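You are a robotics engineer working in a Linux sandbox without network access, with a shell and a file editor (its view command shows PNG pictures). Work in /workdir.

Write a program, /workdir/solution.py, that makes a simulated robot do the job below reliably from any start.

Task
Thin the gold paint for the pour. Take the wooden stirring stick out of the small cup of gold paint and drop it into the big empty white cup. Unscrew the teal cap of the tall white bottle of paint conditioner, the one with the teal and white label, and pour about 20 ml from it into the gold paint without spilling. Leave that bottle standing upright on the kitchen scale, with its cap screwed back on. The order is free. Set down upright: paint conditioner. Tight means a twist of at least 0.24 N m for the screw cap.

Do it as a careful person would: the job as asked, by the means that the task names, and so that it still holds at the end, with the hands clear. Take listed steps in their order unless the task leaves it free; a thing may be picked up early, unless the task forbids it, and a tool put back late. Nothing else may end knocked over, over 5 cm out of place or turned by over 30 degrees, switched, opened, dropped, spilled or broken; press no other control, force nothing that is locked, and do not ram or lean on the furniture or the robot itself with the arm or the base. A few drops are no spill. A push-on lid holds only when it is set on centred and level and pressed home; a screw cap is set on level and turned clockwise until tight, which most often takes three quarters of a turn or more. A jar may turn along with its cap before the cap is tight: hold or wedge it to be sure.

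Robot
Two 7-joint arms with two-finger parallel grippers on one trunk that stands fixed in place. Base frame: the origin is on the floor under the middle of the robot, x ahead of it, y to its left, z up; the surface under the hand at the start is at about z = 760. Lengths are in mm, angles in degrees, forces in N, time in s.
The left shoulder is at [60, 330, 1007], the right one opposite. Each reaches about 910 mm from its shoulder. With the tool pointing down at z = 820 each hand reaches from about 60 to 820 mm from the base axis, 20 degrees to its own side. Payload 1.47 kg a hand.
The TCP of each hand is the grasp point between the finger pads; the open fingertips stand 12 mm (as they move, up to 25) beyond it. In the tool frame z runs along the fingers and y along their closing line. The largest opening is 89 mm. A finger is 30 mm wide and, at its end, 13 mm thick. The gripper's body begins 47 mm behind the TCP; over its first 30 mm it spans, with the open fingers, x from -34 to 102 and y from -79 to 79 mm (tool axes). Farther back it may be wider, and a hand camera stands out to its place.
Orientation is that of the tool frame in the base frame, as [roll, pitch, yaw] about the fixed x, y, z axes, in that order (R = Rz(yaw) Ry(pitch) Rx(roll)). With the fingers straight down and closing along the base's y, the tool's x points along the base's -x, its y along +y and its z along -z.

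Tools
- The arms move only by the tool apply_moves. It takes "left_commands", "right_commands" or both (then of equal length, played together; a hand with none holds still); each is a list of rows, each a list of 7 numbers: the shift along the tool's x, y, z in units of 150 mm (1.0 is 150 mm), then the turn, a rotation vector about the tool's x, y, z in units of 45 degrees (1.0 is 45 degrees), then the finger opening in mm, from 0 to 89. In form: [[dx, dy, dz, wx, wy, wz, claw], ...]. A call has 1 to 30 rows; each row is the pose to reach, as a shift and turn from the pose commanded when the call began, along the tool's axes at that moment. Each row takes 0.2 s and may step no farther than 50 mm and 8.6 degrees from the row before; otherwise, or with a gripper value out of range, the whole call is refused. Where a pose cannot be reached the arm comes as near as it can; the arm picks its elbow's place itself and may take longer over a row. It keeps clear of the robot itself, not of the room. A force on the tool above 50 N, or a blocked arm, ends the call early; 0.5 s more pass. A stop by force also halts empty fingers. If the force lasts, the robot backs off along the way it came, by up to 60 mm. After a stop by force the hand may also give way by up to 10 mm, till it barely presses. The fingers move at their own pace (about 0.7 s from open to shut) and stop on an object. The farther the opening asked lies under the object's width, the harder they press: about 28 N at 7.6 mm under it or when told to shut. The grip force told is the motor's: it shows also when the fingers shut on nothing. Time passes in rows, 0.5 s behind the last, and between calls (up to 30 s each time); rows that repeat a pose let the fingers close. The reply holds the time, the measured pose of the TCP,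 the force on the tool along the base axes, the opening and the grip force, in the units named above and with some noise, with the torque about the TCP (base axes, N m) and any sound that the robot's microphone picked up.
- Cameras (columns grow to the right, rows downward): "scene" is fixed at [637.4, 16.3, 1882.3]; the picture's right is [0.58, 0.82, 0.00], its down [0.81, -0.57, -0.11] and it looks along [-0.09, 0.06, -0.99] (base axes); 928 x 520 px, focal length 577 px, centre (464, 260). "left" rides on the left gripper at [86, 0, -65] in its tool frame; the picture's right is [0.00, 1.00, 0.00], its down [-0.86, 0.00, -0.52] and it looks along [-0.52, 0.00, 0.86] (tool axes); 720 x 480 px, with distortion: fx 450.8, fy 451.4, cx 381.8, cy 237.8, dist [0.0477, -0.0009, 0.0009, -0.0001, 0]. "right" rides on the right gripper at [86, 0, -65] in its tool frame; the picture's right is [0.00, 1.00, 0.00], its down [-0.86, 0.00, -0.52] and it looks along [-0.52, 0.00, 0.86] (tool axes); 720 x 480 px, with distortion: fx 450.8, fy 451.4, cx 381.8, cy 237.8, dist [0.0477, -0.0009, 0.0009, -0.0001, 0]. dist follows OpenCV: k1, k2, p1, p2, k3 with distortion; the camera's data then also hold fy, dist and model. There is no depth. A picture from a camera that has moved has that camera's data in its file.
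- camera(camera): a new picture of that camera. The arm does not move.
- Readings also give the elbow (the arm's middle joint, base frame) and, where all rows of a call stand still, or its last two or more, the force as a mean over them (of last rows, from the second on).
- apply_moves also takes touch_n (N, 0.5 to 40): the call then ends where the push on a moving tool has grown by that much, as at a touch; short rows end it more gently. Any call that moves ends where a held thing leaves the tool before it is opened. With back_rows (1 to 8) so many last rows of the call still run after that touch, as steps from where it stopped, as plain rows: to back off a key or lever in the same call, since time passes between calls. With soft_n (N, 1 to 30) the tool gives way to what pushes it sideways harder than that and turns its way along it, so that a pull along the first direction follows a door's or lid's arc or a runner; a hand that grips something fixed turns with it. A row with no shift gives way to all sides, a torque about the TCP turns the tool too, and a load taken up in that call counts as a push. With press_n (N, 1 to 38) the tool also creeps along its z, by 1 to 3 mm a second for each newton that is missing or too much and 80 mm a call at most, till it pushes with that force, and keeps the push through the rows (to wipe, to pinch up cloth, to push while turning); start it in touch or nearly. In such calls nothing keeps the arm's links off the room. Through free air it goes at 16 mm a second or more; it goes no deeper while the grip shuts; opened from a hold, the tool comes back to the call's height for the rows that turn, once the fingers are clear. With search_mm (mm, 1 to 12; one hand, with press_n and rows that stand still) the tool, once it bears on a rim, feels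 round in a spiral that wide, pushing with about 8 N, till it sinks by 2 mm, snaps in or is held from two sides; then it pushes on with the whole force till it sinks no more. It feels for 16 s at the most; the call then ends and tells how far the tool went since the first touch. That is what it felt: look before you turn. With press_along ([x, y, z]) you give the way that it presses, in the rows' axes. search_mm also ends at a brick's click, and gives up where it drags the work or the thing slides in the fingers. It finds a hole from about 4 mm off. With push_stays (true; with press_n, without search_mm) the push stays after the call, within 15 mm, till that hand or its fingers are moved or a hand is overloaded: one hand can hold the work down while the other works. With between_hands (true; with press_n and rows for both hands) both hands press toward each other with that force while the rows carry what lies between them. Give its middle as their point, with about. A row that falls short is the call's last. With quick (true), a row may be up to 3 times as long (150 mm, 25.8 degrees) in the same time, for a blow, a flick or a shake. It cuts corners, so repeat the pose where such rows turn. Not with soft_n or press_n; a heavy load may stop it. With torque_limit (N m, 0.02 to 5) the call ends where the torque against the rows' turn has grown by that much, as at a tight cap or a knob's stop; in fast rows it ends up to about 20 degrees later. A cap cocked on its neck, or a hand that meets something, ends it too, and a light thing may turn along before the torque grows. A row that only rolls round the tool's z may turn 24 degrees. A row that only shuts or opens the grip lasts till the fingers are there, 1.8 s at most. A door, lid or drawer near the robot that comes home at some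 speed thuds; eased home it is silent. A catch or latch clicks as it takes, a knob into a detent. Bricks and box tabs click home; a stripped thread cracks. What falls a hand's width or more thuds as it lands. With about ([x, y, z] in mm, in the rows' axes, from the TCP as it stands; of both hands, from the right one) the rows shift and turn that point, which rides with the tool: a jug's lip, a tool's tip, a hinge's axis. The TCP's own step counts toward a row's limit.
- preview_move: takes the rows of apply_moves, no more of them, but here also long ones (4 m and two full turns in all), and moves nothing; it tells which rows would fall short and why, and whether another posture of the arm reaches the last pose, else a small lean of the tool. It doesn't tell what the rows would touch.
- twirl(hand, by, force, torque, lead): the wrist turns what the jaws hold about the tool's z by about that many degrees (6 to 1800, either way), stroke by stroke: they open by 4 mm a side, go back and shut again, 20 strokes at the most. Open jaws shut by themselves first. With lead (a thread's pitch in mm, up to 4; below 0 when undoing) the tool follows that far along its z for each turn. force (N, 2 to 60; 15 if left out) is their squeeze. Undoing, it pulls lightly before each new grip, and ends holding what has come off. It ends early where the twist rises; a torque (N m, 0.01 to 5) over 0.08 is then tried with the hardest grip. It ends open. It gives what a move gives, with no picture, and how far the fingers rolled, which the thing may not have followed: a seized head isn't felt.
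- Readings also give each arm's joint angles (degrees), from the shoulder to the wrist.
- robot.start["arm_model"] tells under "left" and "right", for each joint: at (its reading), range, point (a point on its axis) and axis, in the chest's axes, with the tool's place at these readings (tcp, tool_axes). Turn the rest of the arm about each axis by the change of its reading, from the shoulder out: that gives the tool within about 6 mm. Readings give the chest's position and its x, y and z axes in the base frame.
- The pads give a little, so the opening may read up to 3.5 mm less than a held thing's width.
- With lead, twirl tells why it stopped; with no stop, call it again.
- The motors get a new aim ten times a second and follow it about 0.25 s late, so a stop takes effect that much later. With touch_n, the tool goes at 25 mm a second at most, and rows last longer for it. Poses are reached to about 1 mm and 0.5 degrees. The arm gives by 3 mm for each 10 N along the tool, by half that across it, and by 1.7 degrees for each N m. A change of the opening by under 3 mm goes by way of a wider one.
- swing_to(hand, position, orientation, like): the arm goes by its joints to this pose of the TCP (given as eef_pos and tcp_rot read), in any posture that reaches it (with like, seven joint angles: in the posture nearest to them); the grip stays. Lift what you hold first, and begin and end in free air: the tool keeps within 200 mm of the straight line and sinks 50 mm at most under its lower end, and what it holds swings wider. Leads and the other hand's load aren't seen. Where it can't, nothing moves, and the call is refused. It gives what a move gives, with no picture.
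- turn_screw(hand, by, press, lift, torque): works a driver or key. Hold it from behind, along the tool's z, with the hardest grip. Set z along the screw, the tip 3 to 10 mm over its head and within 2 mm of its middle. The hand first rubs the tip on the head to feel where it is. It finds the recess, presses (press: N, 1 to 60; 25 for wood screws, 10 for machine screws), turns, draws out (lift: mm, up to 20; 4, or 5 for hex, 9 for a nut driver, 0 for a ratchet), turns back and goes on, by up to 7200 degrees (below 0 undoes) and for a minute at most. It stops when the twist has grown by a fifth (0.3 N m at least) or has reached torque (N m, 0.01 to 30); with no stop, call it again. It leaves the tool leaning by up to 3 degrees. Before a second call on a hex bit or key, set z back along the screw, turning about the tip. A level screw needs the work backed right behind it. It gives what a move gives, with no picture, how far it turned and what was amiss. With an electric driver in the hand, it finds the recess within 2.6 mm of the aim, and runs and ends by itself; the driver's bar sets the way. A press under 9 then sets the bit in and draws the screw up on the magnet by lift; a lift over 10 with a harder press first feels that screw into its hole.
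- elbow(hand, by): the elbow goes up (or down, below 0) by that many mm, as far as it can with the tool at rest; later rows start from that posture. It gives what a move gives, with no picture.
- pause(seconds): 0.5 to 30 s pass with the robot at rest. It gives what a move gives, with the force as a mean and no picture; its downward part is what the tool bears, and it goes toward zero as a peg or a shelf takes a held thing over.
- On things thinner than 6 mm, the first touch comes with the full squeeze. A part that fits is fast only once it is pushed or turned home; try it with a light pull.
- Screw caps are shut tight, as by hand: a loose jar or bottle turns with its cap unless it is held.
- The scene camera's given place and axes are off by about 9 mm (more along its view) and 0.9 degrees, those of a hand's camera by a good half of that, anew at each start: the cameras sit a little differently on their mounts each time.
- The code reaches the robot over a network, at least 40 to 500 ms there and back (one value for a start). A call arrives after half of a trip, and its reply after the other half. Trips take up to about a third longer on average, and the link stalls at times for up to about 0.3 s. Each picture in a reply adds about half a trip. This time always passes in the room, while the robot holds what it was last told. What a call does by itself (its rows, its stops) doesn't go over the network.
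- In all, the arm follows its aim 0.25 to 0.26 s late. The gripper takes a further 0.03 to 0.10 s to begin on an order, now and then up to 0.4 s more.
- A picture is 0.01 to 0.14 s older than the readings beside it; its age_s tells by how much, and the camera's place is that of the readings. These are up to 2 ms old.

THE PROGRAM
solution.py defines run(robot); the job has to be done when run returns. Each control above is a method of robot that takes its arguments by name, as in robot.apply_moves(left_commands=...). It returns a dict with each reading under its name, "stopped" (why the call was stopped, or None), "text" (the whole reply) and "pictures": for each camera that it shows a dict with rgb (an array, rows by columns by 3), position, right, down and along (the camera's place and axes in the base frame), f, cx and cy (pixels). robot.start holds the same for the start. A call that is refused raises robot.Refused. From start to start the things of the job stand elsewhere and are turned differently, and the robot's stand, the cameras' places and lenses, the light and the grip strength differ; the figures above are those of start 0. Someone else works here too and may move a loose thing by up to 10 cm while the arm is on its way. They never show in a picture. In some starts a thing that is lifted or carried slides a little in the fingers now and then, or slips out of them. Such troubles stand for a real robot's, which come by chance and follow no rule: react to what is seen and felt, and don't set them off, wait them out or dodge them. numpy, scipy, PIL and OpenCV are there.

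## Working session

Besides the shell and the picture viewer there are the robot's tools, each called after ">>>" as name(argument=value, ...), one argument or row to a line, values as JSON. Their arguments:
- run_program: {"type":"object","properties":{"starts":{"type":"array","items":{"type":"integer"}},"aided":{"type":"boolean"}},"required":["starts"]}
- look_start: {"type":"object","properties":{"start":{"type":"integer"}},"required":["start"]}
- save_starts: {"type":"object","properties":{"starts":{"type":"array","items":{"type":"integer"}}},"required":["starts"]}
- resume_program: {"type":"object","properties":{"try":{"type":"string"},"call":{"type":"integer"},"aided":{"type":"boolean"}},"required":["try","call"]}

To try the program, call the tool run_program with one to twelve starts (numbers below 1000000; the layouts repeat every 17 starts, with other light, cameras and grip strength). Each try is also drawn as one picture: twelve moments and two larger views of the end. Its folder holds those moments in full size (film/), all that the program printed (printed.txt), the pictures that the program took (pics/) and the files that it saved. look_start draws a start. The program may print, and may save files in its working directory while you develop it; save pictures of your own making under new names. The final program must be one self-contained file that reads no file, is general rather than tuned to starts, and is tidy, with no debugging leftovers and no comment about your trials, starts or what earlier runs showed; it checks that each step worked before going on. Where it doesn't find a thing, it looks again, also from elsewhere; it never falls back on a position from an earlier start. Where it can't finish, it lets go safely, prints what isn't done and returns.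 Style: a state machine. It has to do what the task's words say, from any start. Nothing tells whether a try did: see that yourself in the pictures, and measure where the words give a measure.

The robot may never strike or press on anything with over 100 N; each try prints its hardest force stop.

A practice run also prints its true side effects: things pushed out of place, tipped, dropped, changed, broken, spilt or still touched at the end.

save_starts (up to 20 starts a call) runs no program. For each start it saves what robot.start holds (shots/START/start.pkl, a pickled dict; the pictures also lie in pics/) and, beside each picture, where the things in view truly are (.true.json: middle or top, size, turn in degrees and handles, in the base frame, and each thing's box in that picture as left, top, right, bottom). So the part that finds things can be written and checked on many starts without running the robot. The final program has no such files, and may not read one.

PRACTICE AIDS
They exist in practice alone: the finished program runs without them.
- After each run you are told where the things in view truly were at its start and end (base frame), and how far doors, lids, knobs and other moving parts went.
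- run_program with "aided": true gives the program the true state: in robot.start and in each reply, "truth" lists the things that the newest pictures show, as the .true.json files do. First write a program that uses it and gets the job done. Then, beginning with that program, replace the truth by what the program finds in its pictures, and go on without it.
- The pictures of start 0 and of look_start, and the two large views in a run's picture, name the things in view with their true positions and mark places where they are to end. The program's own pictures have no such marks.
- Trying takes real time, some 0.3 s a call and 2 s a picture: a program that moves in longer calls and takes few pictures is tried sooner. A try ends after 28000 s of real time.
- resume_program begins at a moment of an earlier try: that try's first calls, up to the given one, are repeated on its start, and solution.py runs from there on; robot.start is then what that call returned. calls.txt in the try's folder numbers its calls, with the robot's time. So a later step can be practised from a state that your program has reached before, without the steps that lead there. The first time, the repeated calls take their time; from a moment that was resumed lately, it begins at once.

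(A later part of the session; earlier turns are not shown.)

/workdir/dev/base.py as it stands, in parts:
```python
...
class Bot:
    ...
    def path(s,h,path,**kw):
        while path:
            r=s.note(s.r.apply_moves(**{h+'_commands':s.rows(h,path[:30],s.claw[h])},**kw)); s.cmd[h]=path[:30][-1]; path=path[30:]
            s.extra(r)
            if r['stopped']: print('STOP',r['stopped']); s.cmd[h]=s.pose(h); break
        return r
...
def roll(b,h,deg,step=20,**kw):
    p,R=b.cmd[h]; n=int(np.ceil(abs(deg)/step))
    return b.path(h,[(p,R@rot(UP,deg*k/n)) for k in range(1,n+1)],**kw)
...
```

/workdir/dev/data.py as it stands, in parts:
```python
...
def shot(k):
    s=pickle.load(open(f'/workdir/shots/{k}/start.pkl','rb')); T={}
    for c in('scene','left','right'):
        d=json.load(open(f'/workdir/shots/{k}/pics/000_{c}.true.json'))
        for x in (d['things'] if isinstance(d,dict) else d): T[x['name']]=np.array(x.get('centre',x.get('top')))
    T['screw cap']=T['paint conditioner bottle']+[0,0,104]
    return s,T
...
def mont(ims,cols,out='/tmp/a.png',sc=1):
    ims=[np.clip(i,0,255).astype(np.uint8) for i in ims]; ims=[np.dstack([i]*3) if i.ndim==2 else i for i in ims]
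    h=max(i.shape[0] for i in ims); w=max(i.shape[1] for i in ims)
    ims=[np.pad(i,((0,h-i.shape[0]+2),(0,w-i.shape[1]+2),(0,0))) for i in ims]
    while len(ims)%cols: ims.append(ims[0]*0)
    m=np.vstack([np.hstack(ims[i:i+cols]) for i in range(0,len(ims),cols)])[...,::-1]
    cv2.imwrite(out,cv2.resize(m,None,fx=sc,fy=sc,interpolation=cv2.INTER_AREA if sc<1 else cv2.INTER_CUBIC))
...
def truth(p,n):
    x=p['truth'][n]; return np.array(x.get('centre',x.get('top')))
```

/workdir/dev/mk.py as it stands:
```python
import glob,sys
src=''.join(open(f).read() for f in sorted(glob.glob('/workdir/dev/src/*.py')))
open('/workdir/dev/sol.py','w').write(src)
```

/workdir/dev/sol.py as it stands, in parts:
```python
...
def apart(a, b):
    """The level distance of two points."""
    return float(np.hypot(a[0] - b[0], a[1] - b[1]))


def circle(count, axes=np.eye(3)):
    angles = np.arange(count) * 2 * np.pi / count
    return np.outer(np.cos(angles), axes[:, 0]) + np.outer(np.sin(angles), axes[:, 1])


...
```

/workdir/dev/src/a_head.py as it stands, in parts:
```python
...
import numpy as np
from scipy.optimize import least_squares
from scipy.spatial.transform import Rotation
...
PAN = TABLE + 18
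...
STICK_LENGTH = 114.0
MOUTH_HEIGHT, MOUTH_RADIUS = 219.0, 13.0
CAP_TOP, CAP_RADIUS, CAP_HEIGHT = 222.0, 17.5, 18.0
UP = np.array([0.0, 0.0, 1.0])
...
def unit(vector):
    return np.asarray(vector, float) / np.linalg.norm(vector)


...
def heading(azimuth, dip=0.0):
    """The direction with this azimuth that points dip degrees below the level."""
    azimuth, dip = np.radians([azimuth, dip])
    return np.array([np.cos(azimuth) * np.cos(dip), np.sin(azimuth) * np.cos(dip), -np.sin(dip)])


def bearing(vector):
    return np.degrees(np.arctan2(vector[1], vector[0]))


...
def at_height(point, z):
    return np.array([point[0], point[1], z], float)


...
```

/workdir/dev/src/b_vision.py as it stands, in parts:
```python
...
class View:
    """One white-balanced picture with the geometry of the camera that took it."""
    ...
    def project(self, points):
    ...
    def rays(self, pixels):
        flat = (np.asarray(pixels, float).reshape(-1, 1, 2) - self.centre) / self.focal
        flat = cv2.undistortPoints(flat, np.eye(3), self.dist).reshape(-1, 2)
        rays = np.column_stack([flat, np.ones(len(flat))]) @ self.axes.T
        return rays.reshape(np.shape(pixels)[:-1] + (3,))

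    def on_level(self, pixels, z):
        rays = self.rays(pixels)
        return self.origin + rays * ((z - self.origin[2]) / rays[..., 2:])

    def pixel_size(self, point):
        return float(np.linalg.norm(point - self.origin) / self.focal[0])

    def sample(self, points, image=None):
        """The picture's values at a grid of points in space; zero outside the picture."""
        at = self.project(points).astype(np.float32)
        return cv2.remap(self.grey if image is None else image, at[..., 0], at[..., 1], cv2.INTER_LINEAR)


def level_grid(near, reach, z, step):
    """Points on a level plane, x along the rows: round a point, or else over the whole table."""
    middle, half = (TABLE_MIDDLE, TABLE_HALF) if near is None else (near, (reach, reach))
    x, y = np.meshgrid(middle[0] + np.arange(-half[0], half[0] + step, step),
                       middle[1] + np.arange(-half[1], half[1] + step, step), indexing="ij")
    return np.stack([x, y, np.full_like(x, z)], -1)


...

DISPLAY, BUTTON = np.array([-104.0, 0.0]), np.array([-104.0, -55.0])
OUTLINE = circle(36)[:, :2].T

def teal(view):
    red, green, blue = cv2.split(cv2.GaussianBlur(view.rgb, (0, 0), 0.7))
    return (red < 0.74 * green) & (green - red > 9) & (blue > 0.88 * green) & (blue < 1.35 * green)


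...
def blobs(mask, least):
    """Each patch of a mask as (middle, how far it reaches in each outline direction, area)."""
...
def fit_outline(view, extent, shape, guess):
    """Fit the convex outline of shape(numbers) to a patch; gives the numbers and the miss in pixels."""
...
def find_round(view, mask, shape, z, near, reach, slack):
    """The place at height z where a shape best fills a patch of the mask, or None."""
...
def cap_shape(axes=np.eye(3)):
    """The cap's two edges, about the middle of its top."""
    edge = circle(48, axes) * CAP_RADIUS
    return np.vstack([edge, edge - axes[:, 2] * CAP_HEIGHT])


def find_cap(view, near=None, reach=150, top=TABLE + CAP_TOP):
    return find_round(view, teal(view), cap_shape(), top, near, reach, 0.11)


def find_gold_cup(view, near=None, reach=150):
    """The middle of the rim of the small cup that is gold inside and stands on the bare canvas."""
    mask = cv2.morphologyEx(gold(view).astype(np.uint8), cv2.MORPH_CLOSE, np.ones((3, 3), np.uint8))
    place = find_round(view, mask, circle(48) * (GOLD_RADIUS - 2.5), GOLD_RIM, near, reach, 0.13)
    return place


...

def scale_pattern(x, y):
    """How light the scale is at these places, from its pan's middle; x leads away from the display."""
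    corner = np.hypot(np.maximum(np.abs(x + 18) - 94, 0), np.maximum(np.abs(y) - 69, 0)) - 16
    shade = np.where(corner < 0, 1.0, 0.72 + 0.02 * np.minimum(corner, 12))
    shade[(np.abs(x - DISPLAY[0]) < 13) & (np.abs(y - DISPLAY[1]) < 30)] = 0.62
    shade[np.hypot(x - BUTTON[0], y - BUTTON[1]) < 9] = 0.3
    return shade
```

View /tmp/a.png

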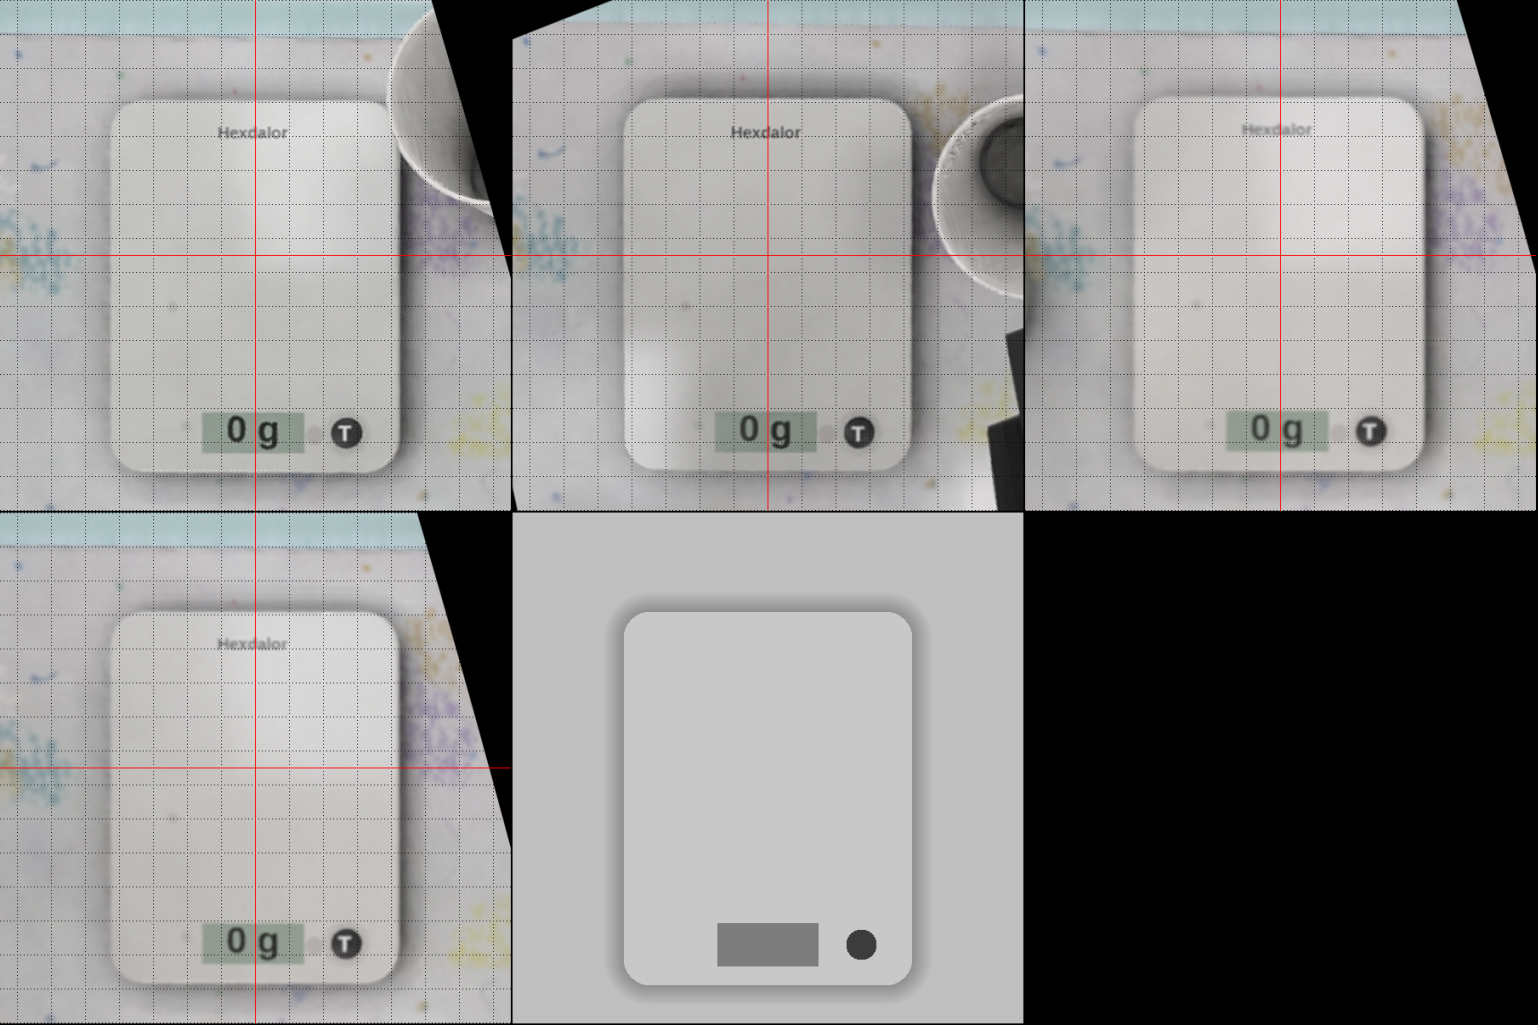

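```bash
cd /workdir/dev; python3 - <<'E'
s=open('src/b_vision.py').read()
a=s.index('def scale_pattern')
s=s[:a]+'''def scale_pattern(x, y):
    """How light the scale is at these places from its display's middle; x leads to the pan."""
    edge = np.hypot(np.maximum(np.abs(x - 86) - 94, 0), np.maximum(np.abs(y) - 69, 0)) - 16
    shade = np.where(edge < 0, 1.0, 0.8 + 0.013 * np.minimum(edge, 12))
    shade[(np.abs(x) < 12) & (np.abs(y) < 30)] = 0.66
    shade[np.hypot(x, y + 55) < 9] = 0.35
    return shade.astype(np.float32)


def likeness(a, b):
    a, b = a - a.mean(), b - b.mean()
    return float((a * b).sum() / np.sqrt((a * a).sum() * (b * b).sum() + 1e-6))


def on_scale(scale, x, y):
    """Points on the scale's top; a scale is (x and y of its display, azimuth towards its pan)."""
    return (at_height(scale, PAN) + np.multiply.outer(x, heading(scale[2]))
            + np.multiply.outer(y, heading(scale[2] + 90)))


def fit_display(view, scale):
    """Refine a scale's place by its display and button; None if they aren't there."""
    x, y = np.meshgrid(np.arange(-19, 19.1, 0.5), np.arange(-72, 37.1, 0.5), indexing="ij")
    sharp = max(1.0, view.pixel_size(at_height(scale, PAN)))
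    inked = (np.abs(x) < 11) & (np.abs(y) < 26) | (np.hypot(x, y + 55) < 6)
    for blur in (3.0, sharp):
        pattern = cv2.GaussianBlur(scale_pattern(x, y), (0, 0), blur / 0.5)

        def unlike(place):
            seen = cv2.GaussianBlur(view.sample(on_scale(place, x, y)), (0, 0), blur / 0.6)
            keep = ~inked if blur < 1.5 else np.ones_like(inked)
            return -likeness(seen[keep], pattern[keep])

        start = scale + np.vstack([np.zeros(3), blur * np.eye(3)])
        fit = minimize(unlike, scale, method="Nelder-Mead", options={"initial_simplex": start, "xatol": 0.05, "fatol": 1})
        scale = fit.x
    fit_display.score = -fit.fun
    return scale if fit.fun < -0.7 else None


def find_scale(view, near=None, reach=150):
    step, half = 2.5, 28
    grid = level_grid(near, reach + half * step, PAN, step)
    plan = view.sample(grid, cv2.GaussianBlur(view.grey, (0, 0), max(0.5, 1.2 / view.pixel_size(grid.mean((0, 1))))))
    x, y = np.meshgrid(*[np.arange(-half, half + 1) * step] * 2, indexing="ij")
    matches = []
    for azimuth in range(-180, 180, 10):
        cos, sin = heading(azimuth)[:2]
        pattern = cv2.GaussianBlur(scale_pattern(x * cos + y * sin + 20, y * cos - x * sin - 15), (0, 0), 0.8)
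        score = cv2.matchTemplate(plan, pattern, cv2.TM_CCOEFF_NORMED)
        row, column = np.unravel_index(np.argmax(score), score.shape)
        display = on_scale(np.append(grid[row + half, column + half, :2], azimuth), -20, 15)
        matches.append((score[row, column], np.append(display[:2], azimuth)))
    matches.sort(key=lambda match: -match[0])
    find_scale.m = [m[0] for m in matches[:6]]
    for _, guess in matches[:3]:
        scale = fit_display(view, guess)
        if scale is not None:
            return scale
    return None


def display_face(view, scale):
    """The display as it is read, four pixels to the mm."""
    x, y = np.meshgrid(np.arange(12, -12, -0.25), np.arange(30, -30, -0.25), indexing="ij")
    return view.sample(on_scale(scale, x, y))
'''
s=s.replace('DISPLAY, BUTTON = np.array([-104.0, 0.0]), np.array([-104.0, -55.0])\n','')
open('src/b_vision.py','w').write(s)
s=open('src/a_head.py').read().replace('import least_squares','import least_squares, minimize'); open('src/a_head.py','w').write(s)
E
cat > t8.py <<'E'
import mk; from data import *; import sol; from sol import *
for k in STARTS:
    s,T=shot(k); v=View(s['pictures']['scene']); t0=time.time(); S=find_scale(v)
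    print(k,None if S is None else (on_scale(S,104,0)-T['kitchen scale pan'],round(S[2],1)),np.round(np.array(find_scale.m)*100),round(fit_display.score,2),round(time.time()-t0,1))
ims=[]
for k in(3,11,14):
    for f in sorted(glob.glob(f'../runs/008_start{k}/*_digits.pkl')+glob.glob(f'../runs/008_start{k}/*_scale.pkl')):
        p=pk(f); v=View(p,MOUNTS[k,'right'][:6]); P=truth(p,'kitchen scale pan'); S=fit_display(v,np.array([P[0]-102,P[1]+2,1.]))
        print(f[-20:],None if S is None else (on_scale(S,104,0)-P,round(S[2],1)),round(fit_display.score,2))
        if S is not None: ims.append(display_face(v,S))
mont(ims,6)
for f in('25_cap55','26_cap20','34_cap55'):
    p=pk(f'../runs/008_start14/{f}.pkl'); v=View(p,MOUNTS[14,'right'][:6]); B=truth(p,'paint conditioner bottle')
    for mid,ext,area in blobs(teal(v),1500):
        g=v.on_level(mid,991); print(f,B,fit_outline(v,ext,lambda q:cap_shape()+q,g+[0,0,9]),find_cap(v,B,top=1000))
for k in(3,11,14):
  for f in glob.glob(f'../runs/008_start{k}/*_side*0.pkl'):
    p=pk(f); v=View(p,MOUNTS[k,'left'][:6]); B=truth(p,'paint conditioner bottle'); print(f[-22:],B,find_cap(v,B),find_round.miss)
E
python3 t8.py; find / -name "*.ttf" 2>/dev/null | head -20
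```

```text
0 (array([2.7, 2.9, 0. ]), np.float64(-0.6)) [88. 66. 63. 60. 58. 56.] 0.9 0.4
1 (array([-12. ,   1.1,   0. ]), np.float64(0.6)) [87. 66. 61. 60. 60. 59.] 0.88 0.4
2 (array([-9.2, -0.3,  0. ]), np.float64(-0.6)) [88. 69. 64. 63. 61. 59.] 0.9 0.4
3 (array([-4. ,  4.9,  0. ]), np.float64(-0.3)) [89. 67. 66. 61. 59. 59.] 0.89 0.3
4 (array([-22.1, -28.5,   0. ]), np.float64(-0.4)) [89. 67. 65. 62. 60. 59.] 0.91 0.4
5 (array([6.2, 1.5, 0. ]), np.float64(-0.6)) [89. 67. 65. 63. 62. 61.] 0.92 0.5
6 (array([-16.5, -22.2,   0. ]), np.float64(-0.4)) [89. 69. 66. 64. 62. 60.] 0.94 0.5
7 (array([15.4, -1. ,  0. ]), np.float64(-0.6)) [88. 87. 86. 86. 86. 69.] 0.91 0.4
8 (array([ 0.4, -7.1,  0. ]), np.float64(-0.7)) [90. 70. 68. 63. 59. 58.] 0.91 0.4
9 (array([-0.5, -1.6,  0. ]), np.float64(-0.3)) [86. 64. 63. 61. 60. 60.] 0.89 0.6
10 (array([2.8, 8.6, 0. ]), np.float64(0.4)) [88. 66. 64. 62. 62. 61.] 0.91 0.4
11 (array([12.9,  9.1,  0. ]), np.float64(-0.7)) [81. 66. 65. 65. 64. 64.] 0.93 0.4
12 (array([17.7,  6. ,  0. ]), np.float64(0.8)) [87. 67. 63. 59. 57. 57.] 0.91 0.4
13 (array([-3.4,  1.5,  0. ]), np.float64(-0.8)) [88. 67. 64. 63. 59. 58.] 0.9 0.4
14 (array([11.1,  5.5,  0. ]), np.float64(-0.7)) [89. 68. 65. 61. 59. 57.] 0.89 0.5
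15 None [100. 100. 100. 100. 100. 100.] 0.0 0.6
16 (array([  1.3, -15.3,   0. ]), np.float64(-0.8)) [88. 69. 65. 63. 61. 58.] 0.91 0.4
100 (array([9.7, 9. , 0. ]), np.float64(-0.1)) [88. 72. 69. 69. 69. 66.] 0.91 0.4
101 None [100. 100. 100. 100.  99.  95.] 0.0 0.7
102 (array([  7.1, -23.7,   0. ]), np.float64(-1.6)) [88. 70. 64. 61. 58. 57.] 0.89 0.6
103 None [100. 100. 100. 100. 100. 100.] 0.0 1.1
104 None [100. 100. 100. 100. 100. 100.] 0.0 0.8
105 (array([-4.6, -8.2,  0. ]), np.float64(0.6)) [88. 68. 65. 62. 59. 58.] 0.89 0.4
106 (array([  3.4, -10. ,   0. ]), np.float64(-0.5)) [86. 67. 64. 61. 60. 60.] 0.91 0.5
107 (array([-8.4,  0.7,  0. ]), np.float64(-0.2)) [82. 63. 62. 61. 61. 60.] 0.91 0.5
108 (array([-14.7,  10.2,   0. ]), np.float64(-0.2)) [89. 69. 66. 62. 59. 58.] 0.92 0.4
109 None [100. 100. 100. 100. 100. 100.] 0.0 1.0
110 None [100. 100. 100. 100. 100. 100.] 0.0 0.6
111 (array([ 11.4, -13. ,   0. ]), np.float64(-0.3)) [86. 65. 63. 61. 61. 60.] 0.89 0.4
112 None [100. 100. 100. 100. 100. 100.] 0.0 0.7
113 (array([14.7,  9.4,  0. ]), np.float64(-0.2)) [85. 66. 64. 64. 63. 62.] 0.93 0.5
114 (array([-5. , 11.8,  0. ]), np.float64(-0.6)) [84. 65. 63. 62. 61. 60.] 0.92 0.4
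115 (array([ 15.5, -15.1,   0. ]), np.float64(-0.9)) [98. 88. 70. 64. 62. 61.] 0.91 0.6
116 None [100. 100. 100. 100. 100. 100.] 0.0 0.6
117 (array([-10.2,  -6.6,   0. ]), np.float64(-0.7)) [87. 68. 64. 61. 60. 58.] 0.91 0.4
118 None [100. 100. 100. 100. 100.  99.] 0.0 0.8
119 None [100. 100. 100. 100. 100. 100.] 0.0 0.6
_start3/14_scale.pkl (array([0.7, 1.4, 0. ]), np.float64(-0.1)) 0.95
start3/19_digits.pkl (array([0.2, 1.6, 0. ]), np.float64(-0.0)) 0.94
start3/20_digits.pkl (array([0.2, 1.5, 0. ]), np.float64(-0.1)) 0.94
start3/21_digits.pkl (array([0.2, 1.5, 0. ]), np.float64(-0.0)) 0.94
start3/22_digits.pkl (array([0.3, 1.4, 0. ]), np.float64(-0.1)) 0.94
start3/23_digits.pkl (array([0.3, 1.5, 0. ]), np.float64(-0.1)) 0.94
start3/24_digits.pkl (array([0.2, 1.6, 0. ]), np.float64(-0.0)) 0.94
start3/29_digits.pkl (array([0. , 1.5, 0. ]), np.float64(-0.1)) 0.96
start11/14_scale.pkl (array([0.6, 1.3, 0. ]), np.float64(-0.0)) 0.96
tart11/19_digits.pkl (array([0.5, 1.7, 0. ]), np.float64(-0.0)) 0.95
tart11/20_digits.pkl (array([0.5, 1.8, 0. ]), np.float64(-0.0)) 0.95
tart11/21_digits.pkl (array([0.5, 1.8, 0. ]), np.float64(-0.0)) 0.95
tart11/22_digits.pkl (array([0.6, 1.7, 0. ]), np.float64(-0.0)) 0.95
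tart11/23_digits.pkl (array([0.6, 1.7, 0. ]), np.float64(-0.0)) 0.95
tart11/24_digits.pkl (array([0.5, 1.8, 0. ]), np.float64(0.0)) 0.95
tart11/29_digits.pkl (array([0.6, 1.7, 0. ]), np.float64(-0.0)) 0.95
start14/14_scale.pkl (array([-0.4,  1. ,  0. ]), np.float64(-0.1)) 0.94
tart14/19_digits.pkl (array([-1.2,  0.5,  0. ]), np.float64(-0.1)) 0.95
tart14/20_digits.pkl (array([-1. ,  0.6,  0. ]), np.float64(-0.2)) 0.95
tart14/21_digits.pkl (array([-1. ,  0.7,  0. ]), np.float64(-0.2)) 0.95
tart14/22_digits.pkl (array([-1. ,  0.7,  0. ]), np.float64(-0.2)) 0.95
tart14/23_digits.pkl (array([-1.1,  0.7,  0. ]), np.float64(-0.2)) 0.95
tart14/24_digits.pkl (array([-1. ,  0.7,  0. ]), np.float64(-0.1)) 0.95
tart14/29_digits.pkl (array([-0.9,  0.8,  0. ]), np.float64(-0.1)) 0.95
25_cap55 [537.  19. 887.] (array([536.2,  20.1, 999.6]), 0.4462234149196088) [ 536.3   19.8 1000. ]
26_cap20 [537.  19. 887.] (array([536.3,  20.8, 999.3]), 0.69624915345365) [ 536.4   20.1 1000. ]
34_cap55 [537.  19. 887.] (array([536.9,  19. , 999.7]), 0.40040934720009025) [ 537.1   19.1 1000. ]
_start3/16_side140.pkl [412. 171. 869.] None 0.11
8_start3/17_side70.pkl [412. 171. 869.] None 0.11
start11/16_side140.pkl [415. 273. 869.] None 0.11
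_start11/17_side70.pkl [415. 273. 869.] None 0.11
start14/16_side140.pkl [443. 420. 869.] None 0.11
_start14/17_side70.pkl [443. 420. 869.] None 0.11
```

View /tmp/a.png

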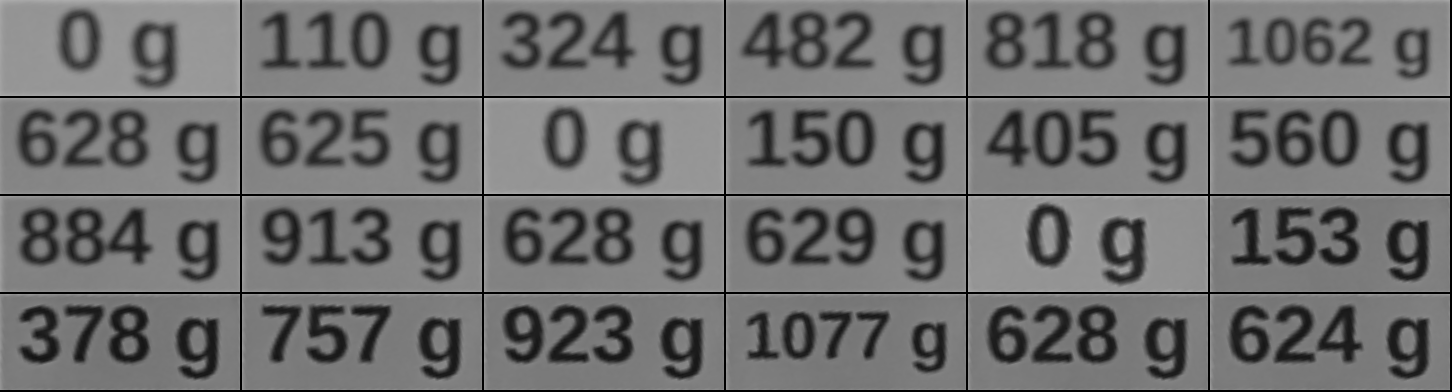

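```bash
cd /workdir/dev; python3 - <<'E'
s=open('src/b_vision.py').read()
s=s.replace("    x, y = np.meshgrid(*[np.arange(-half, half + 1)","    plan[::2, ::2] += 4  # blank parts of the plan would match anything\n    x, y = np.meshgrid(*[np.arange(-half, half + 1)")
open('src/b_vision.py','w').write(s)
E
cat > t8.py <<'E'
import mk; from data import *; import sol; from sol import *
bad=0
for k in STARTS:
    s,T=shot(k); v=View(s['pictures']['scene']); S=find_scale(v)
    if S is None or apart(on_scale(S,104,0),T['kitchen scale pan'])>40: print('bad',k)
ims=[]
for k in(3,11,14):
  for f in sorted(glob.glob(f'../runs/008_start{k}/*_side*0.pkl')):
    p=pk(f); v=View(p,MOUNTS[k,'left'][:6]); B=truth(p,'paint conditioner bottle'); u=v.project(B+[0,0,104]).astype(int)
    sl=np.s_[u[1]-60:u[1]+60,u[0]-60:u[0]+60]; im=v.rgb.copy()
    for q in v.project(cap_shape()+at_height(B,982)): im[int(round(q[1])),int(round(q[0]))]=[255,0,0]
    ims+=[im[sl],teal(v)[sl]*255.]
mont(ims,4,sc=3)
E
python3 t8.py
```

```text
bad 119
```

View /tmp/a.png

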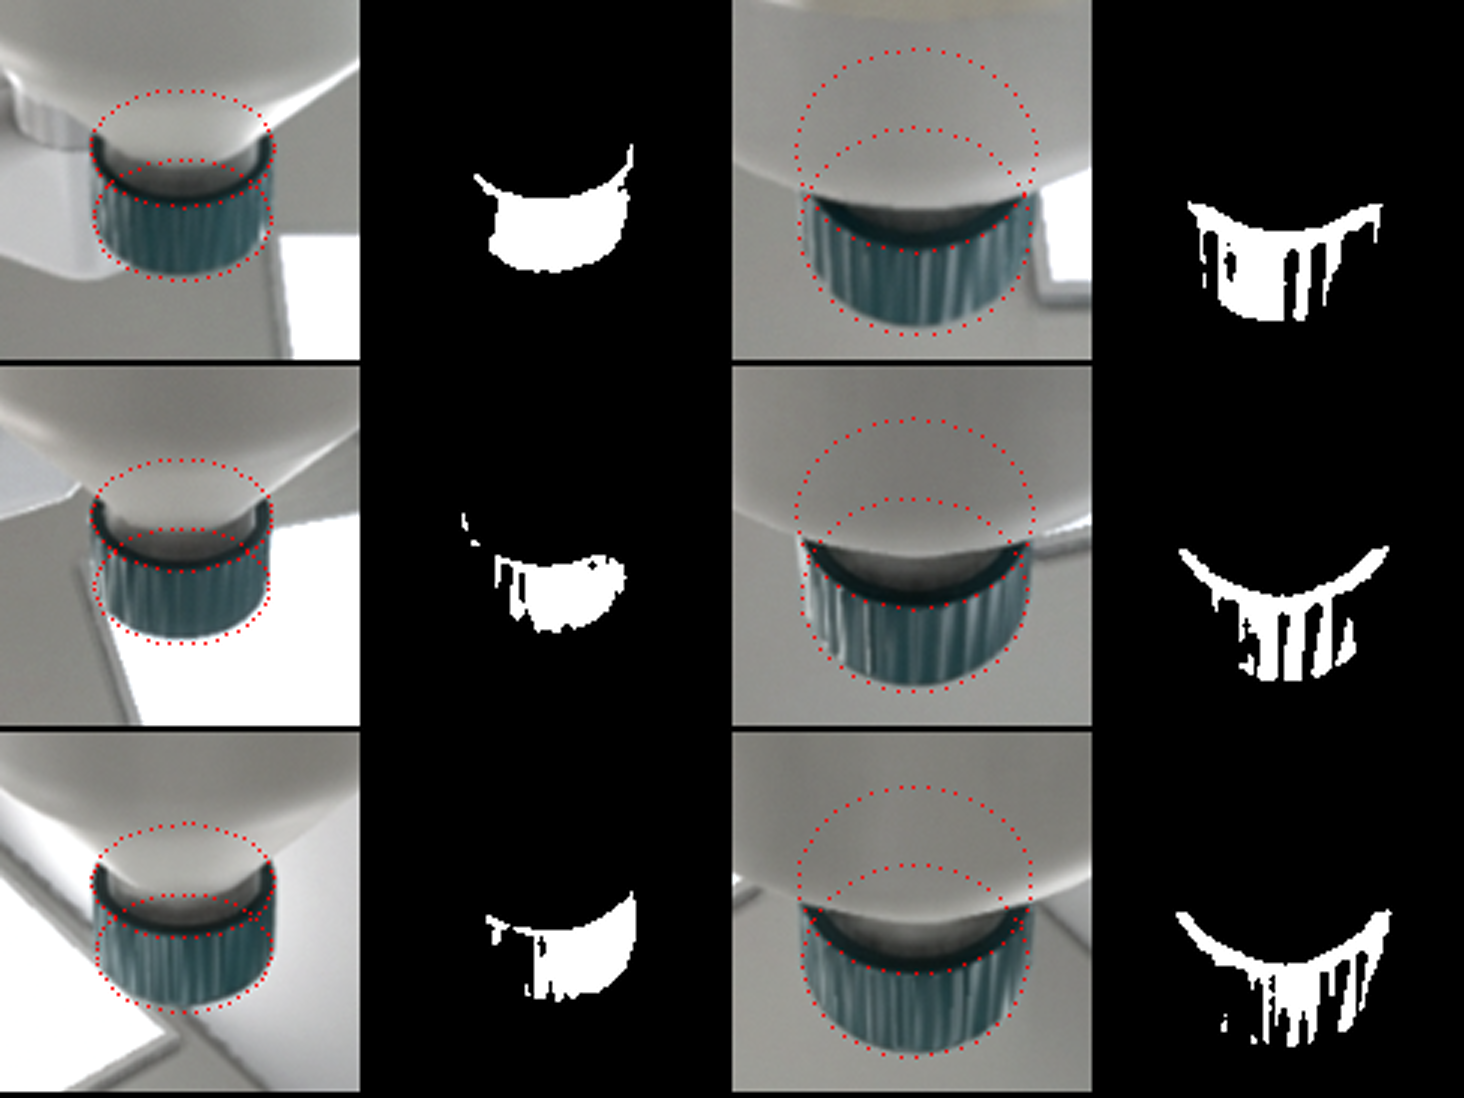

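```bash
cd /workdir/dev; cat >> src/b_vision.py <<'E'


def find_bottle_from_side(view, near, foot):
    """The foot of the bottle's axis, seen from below its shoulder: its cap first, then its two sides."""
    red, green, blue = cv2.split(cv2.GaussianBlur(view.rgb, (0, 0), 2.0))
    places = []
    for middle, extent, area in blobs((red < 0.84 * green) & (green - red > 6) & (blue > 0.88 * green), 120):
        if unit(view.rays(middle))[2] > 0.3:
            front = view.on_level(middle, foot + CAP_TOP - 11)
            place = at_height(front + 13 * heading(bearing(front - view.origin)), foot)
            if apart(place, near) < 150 and 15 < (extent[0] + extent[18]) * view.pixel_size(front) < 42:
                places.append((area, place))
    if not places:
        return None
    guess = max(places, key=lambda place: place[0])[1]

    distance, ahead = apart(guess, view.origin), bearing(guess - view.origin)
    azimuths = ahead + np.arange(-40, 40, 0.05)
    ring = np.column_stack([np.cos(np.radians(azimuths)), np.sin(np.radians(azimuths)), 0 * azimuths])
    heights = np.linspace(view.origin[2] + 0.1 * distance, foot + 145, 60)
    wall = at_height(view.origin, 0) + ring * distance + heights[:, None, None] * UP
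    colours = cv2.GaussianBlur(view.sample(wall, view.rgb), (0, 0), sigmaX=2, sigmaY=1)
    change = np.roll(colours, -2, 1) - np.roll(colours, 2, 1)
    edges = np.log1p(np.linalg.norm(change, axis=2) / 2).mean(0)

    way, far = np.meshgrid(ahead + np.arange(-3, 3, 0.025), distance + np.arange(-9, 9, 0.25))
    half = np.degrees(np.arcsin(np.minimum(BOTTLE_RADIUS / far, 1)))
    one, other = np.interp(way - half, azimuths, edges), np.interp(way + half, azimuths, edges)
    best = np.unravel_index(np.argmax(one + other), way.shape)
    find_bottle_from_side.d = edges, guess, one[best], other[best]
    if min(one[best], other[best]) < 0.6:
        return None
    return at_height(view.origin + far[best] * heading(way[best]), foot)
E
sed -i 's/^MOUTH_HEIGHT/BOTTLE_RADIUS = 43.0\nMOUTH_HEIGHT/' src/a_head.py
cat > t8.py <<'E'
import mk; from data import *; import sol; from sol import *
ims=[]
for k in(3,11,14):
  for f in sorted(glob.glob(f'../runs/008_start{k}/*_side*0.pkl')):
    p=pk(f); v=View(p,MOUNTS[k,'left'][:6]); B=truth(p,'paint conditioner bottle'); r=find_bottle_from_side(v,B,760)
    e,g,a,b=find_bottle_from_side.d; u=heading(bearing(B-v.origin)); M=np.array([u,np.cross(UP,u)])
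    print(f[-22:],M@(g-B),None if r is None else M@(r-B),round(a,2),round(b,2))
    im=cv2.resize(v.rgb,(480,320)); 
    pl=np.full((320,800,3),255.); cv2.polylines(pl,[np.column_stack([np.arange(len(e))/2,300-e*80]).astype(np.int32)],False,(0,0,0)); ims.append(np.hstack([im,pl[:,::-1] if 0 else pl]))
mont(ims,2,sc=0.6)
E
python3 t8.py
```

```text
_start3/16_side140.pkl [2.2 1.4] [ 4.  -0.4] 2.1 2.13
8_start3/17_side70.pkl [-1.1  1.6] [0.4 0.4] 2.28 3.24
start11/16_side140.pkl [0.6 0.5] [ 8.6 -1.8] 2.61 2.07
_start11/17_side70.pkl [-0.4  1.1] [0.4 0.1] 2.52 2.22
start14/16_side140.pkl [1.3 1. ] [ 3.3 -0.4] 2.35 2.7
_start14/17_side70.pkl [-0.2  0.7] [ 0.3 -0.2] 2.28 2.52
```

View /tmp/a.png

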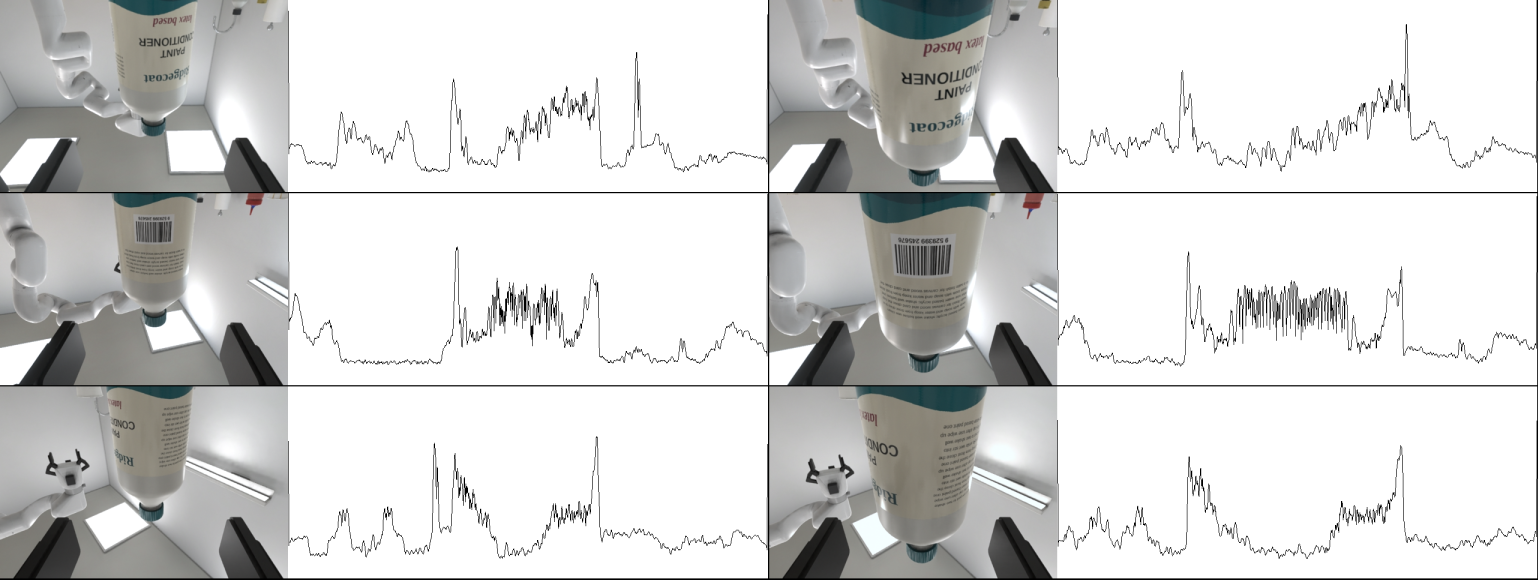

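```bash
cd /workdir/dev; python3 - <<'E'
s=open('src/b_vision.py').read()
s=s.replace("""    edges = np.log1p(np.linalg.norm(change, axis=2) / 2).mean(0)
""","""    edges = np.log1p(np.linalg.norm(change, axis=2) / 2).mean(0)

    def outermost(at, outwards):
        return np.interp(at, azimuths, edges) - 0.7 * np.interp(at + 0.45 * outwards, azimuths, edges)
""")
s=s.replace("one, other = np.interp(way - half, azimuths, edges), np.interp(way + half, azimuths, edges)","one, other = outermost(way - half, -1), outermost(way + half, 1)")
s=s.replace("np.argmax(one + other), way.shape)","np.argmax(one + other - ((far - distance) / 12) ** 2), way.shape)").replace("other[best]) < 0.6","other[best]) < 0.4")
open('src/b_vision.py','w').write(s)
E
python3 t8.py; cat > t9.py <<'E'
import mk; from data import *; import sol; from sol import *
ims=[]
for k in(3,11,14):
  for f in sorted(glob.glob(f'../runs/008_start{k}/*_gold.pkl')+glob.glob(f'../runs/008_start{k}/*_prestick.pkl')):
    p=pk(f); v=View(p,MOUNTS[k,'right'][:6]); G=truth(p,'gold paint cup'); r=find_gold_cup(v,G); print(f[-22:],r-G,round(find_round.miss,3))
    u=v.project(G+[0,0,29]).astype(int); sl=np.s_[u[1]-85:u[1]+85,u[0]-85:u[0]+85]
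    im=v.rgb.copy()
    for q in v.project(circle(24)*26+r): im[int(round(q[1])),int(round(q[0]))]=[255,0,0]
    R,Gc,B=cv2.split(cv2.GaussianBlur(v.rgb,(0,0),0.7))
    ims+=[im[sl],np.clip((1-B/R)[sl]*400,0,255)]
mont(ims,6,sc=1.5)
E
python3 t9.py
```

```text
_start3/16_side140.pkl [2.2 1.4] [ 1.5 -0.3] 1.5 1.42
8_start3/17_side70.pkl [-1.1  1.6] [-0.1  0.3] 1.59 2.02
start11/16_side140.pkl [0.6 0.5] [ 0.1 -0.2] 1.84 1.65
_start11/17_side70.pkl [-0.4  1.1] [-0.1 -0. ] 2.11 1.95
start14/16_side140.pkl [1.3 1. ] [ 1.5 -0.2] 1.47 2.1
_start14/17_side70.pkl [-0.2  0.7] [-0.5 -0.1] 1.94 1.88
008_start3/08_gold.pkl [-0.3  1.  29. ] 0.025
008_start3/09_gold.pkl [ 0.1  0.2 29. ] 0.023
start3/10_prestick.pkl [-0.1  0.4 29. ] 0.023
08_start11/08_gold.pkl [-0.3  0.9 29. ] 0.021
08_start11/09_gold.pkl [ 0.2  0.5 29. ] 0.022
tart11/10_prestick.pkl [-0.2  0.3 29. ] 0.022
08_start14/08_gold.pkl [-0.6  0.1 29. ] 0.023
08_start14/09_gold.pkl [ 0.4  0.9 29. ] 0.024
tart14/10_prestick.pkl [-1.   4.9 29. ] 0.024
```

View /tmp/a.png

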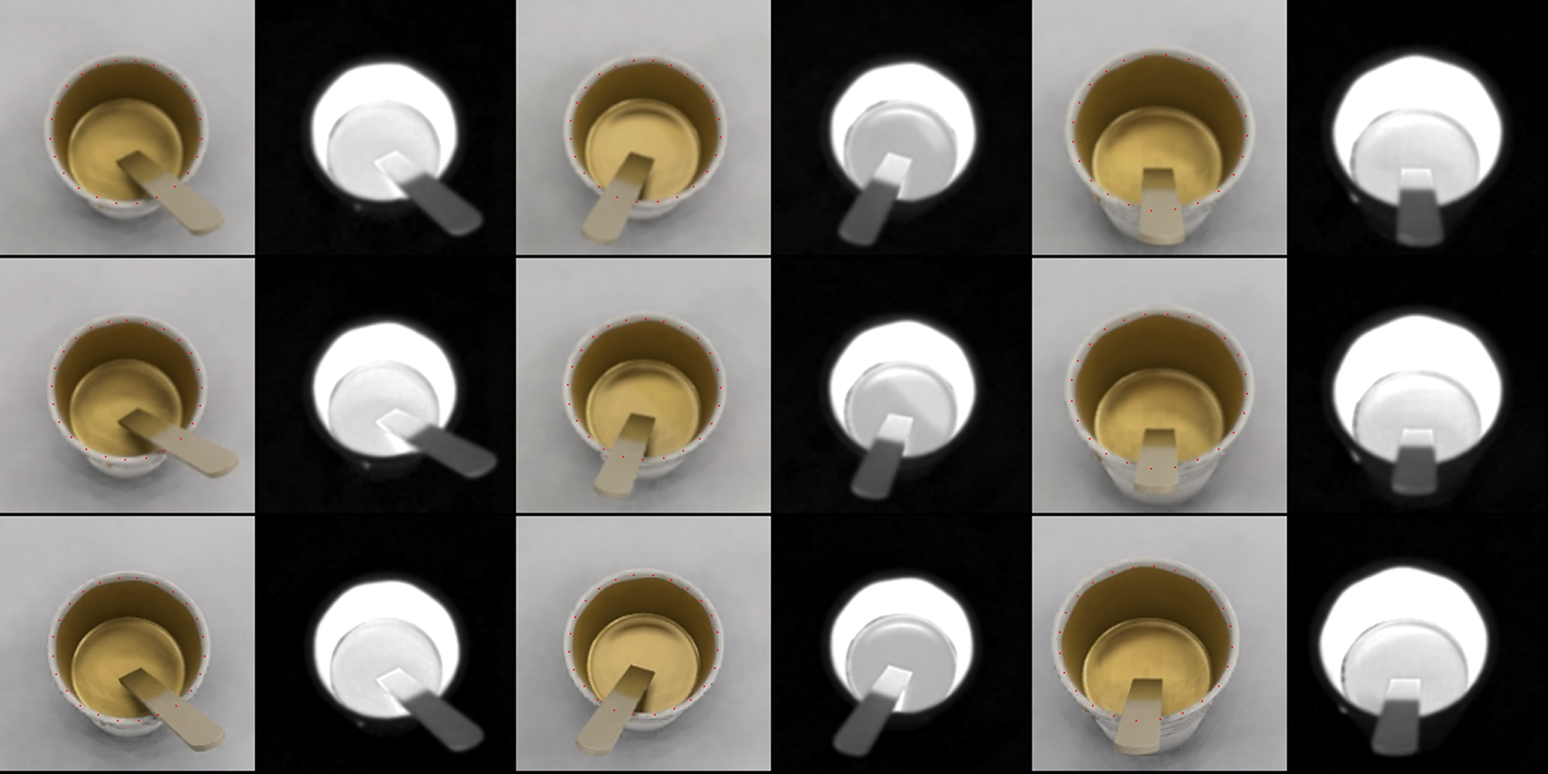

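```bash
cd /workdir/dev; cat > t8.py <<'E'
import mk; from data import *; import sol; from sol import *
import warnings; warnings.filterwarnings('ignore')
for k in(3,11,14):
  out=[]
  for f in sorted(glob.glob(f'../runs/008_start{k}/*.pkl'))[3:22]:
    p=pk(f)
    if 'scene' in f: continue
    h='left' if 'left' in f or 'side' in f else 'right'
    L=p['last']; R=Rotation.from_euler('xyz',L[h+'_tcp_rot'],degrees=True).as_matrix()
    c=np.array(L[h+'_eef_pos'])+R@[86,0,-65]
    print(k,os.path.basename(f),np.array(p['position'])-c,p.get('age_s'), truth(p,'gold paint cup') if 'stick' in f else '')
E
python3 t8.py
```

```text
3 01_cal_right.pkl [-0.1  0.8 -0.1] 0.044 
3 02_cal_right.pkl [0.2 0.7 0. ] 0.035 
3 03_cal_right.pkl [0.1 1.5 0.7] 0.047 
3 04_cal_left.pkl [-0.1 -0.7 -0.2] 0.03 
3 05_cal_left.pkl [-0.4 -0.8 -0.5] 0.039 
3 06_cal_left.pkl [-0.3 -0.4 -0.2] 0.027 
3 08_gold.pkl [0.6 1.2 1.2] 0.055 
3 09_gold.pkl [0.5 0.8 1.1] 0.026 
3 10_prestick.pkl [-1.2  5.   0.7] 0.029 [774.  32. 829.]
3 11_held.pkl [0.4 1.4 1.1] 0.024 
3 12_big.pkl [0.5 0.5 0.8] 0.035 
3 13_dropped.pkl [0.6 0.9 0.5] 0.056 
3 14_scale.pkl [0.7 0.6 0.8] 0.051 
3 16_side140.pkl [-0.5 -1.  -0.5] 0.036 
3 17_side70.pkl [ 0.3 -0.9 -0.5] 0.049 
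3 18_side28.pkl [-0.1 -0.5 -0.7] 0.038 
3 19_digits.pkl [0.4 0.6 0.4] 0.055 
11 01_cal_right.pkl [-0.1  0.5  0.4] 0.026 
11 02_cal_right.pkl [-1.2  0.4  0.9] 0.027 
11 03_cal_right.pkl [0.1 1.4 0.7] 0.024 
11 04_cal_left.pkl [-0.5 -0.4 -1.1] 0.048 
11 05_cal_left.pkl [-0.2 -0.4 -0.7] 0.04 
11 06_cal_left.pkl [ 0.  -0.4  0. ] 0.048 
11 08_gold.pkl [-0.4  0.3 -1.3] 0.05 
11 09_gold.pkl [ 1.7 -0.9 -1. ] 0.025 
11 10_prestick.pkl [1.1 0.8 0.9] 0.022 [874. -18. 829.]
11 11_held.pkl [0.2 1.4 1.2] 0.05 
11 12_big.pkl [ 0.7  0.1 -0.1] 0.03 
11 13_dropped.pkl [0.2 0.3 1.5] 0.023 
11 14_scale.pkl [0.6 0.4 0.5] 0.021 
11 16_side140.pkl [-0.1 -0.7  0.1] 0.043 
11 17_side70.pkl [ 0.2 -0.5 -0.2] 0.038 
11 18_side28.pkl [ 0.6 -0.4 -0.3] 0.034 
11 19_digits.pkl [0.1 0.1 0.7] 0.047 
14 01_cal_right.pkl [-0.8  0.6  0.7] 0.084 
14 02_cal_right.pkl [-0.   1.5  0.6] 0.087 
14 03_cal_right.pkl [-0.4  0.7  0.9] 0.111 
14 04_cal_left.pkl [ 0.1 -0.2 -1. ] 0.086 
14 05_cal_left.pkl [-0.   0.3 -0.4] 0.086 
14 06_cal_left.pkl [-0.1 -0.2 -0.8] 0.084 
14 08_gold.pkl [-0.7  0.7  0.5] 0.097 
14 09_gold.pkl [-0.4  1.3  0.7] 0.087 
14 10_prestick.pkl [-1.6  4.4  2. ] 0.112 [874.  82. 829.]
14 11_held.pkl [-0.2  0.9  1.4] 0.099 
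14 12_big.pkl [0.  1.  0.8] 0.101 
14 13_dropped.pkl [-0.2  1.1  0.9] 0.091 
14 14_scale.pkl [-0.2  0.4  1.2] 0.106 
14 16_side140.pkl [ 1.2 -1.  -0.3] 0.103 
14 17_side70.pkl [ 0.9 -1.  -0.4] 0.105 
14 18_side28.pkl [ 0.5 -0.7 -0.7] 0.088 
14 19_digits.pkl [-0.6  0.4  0.9] 0.105 
```

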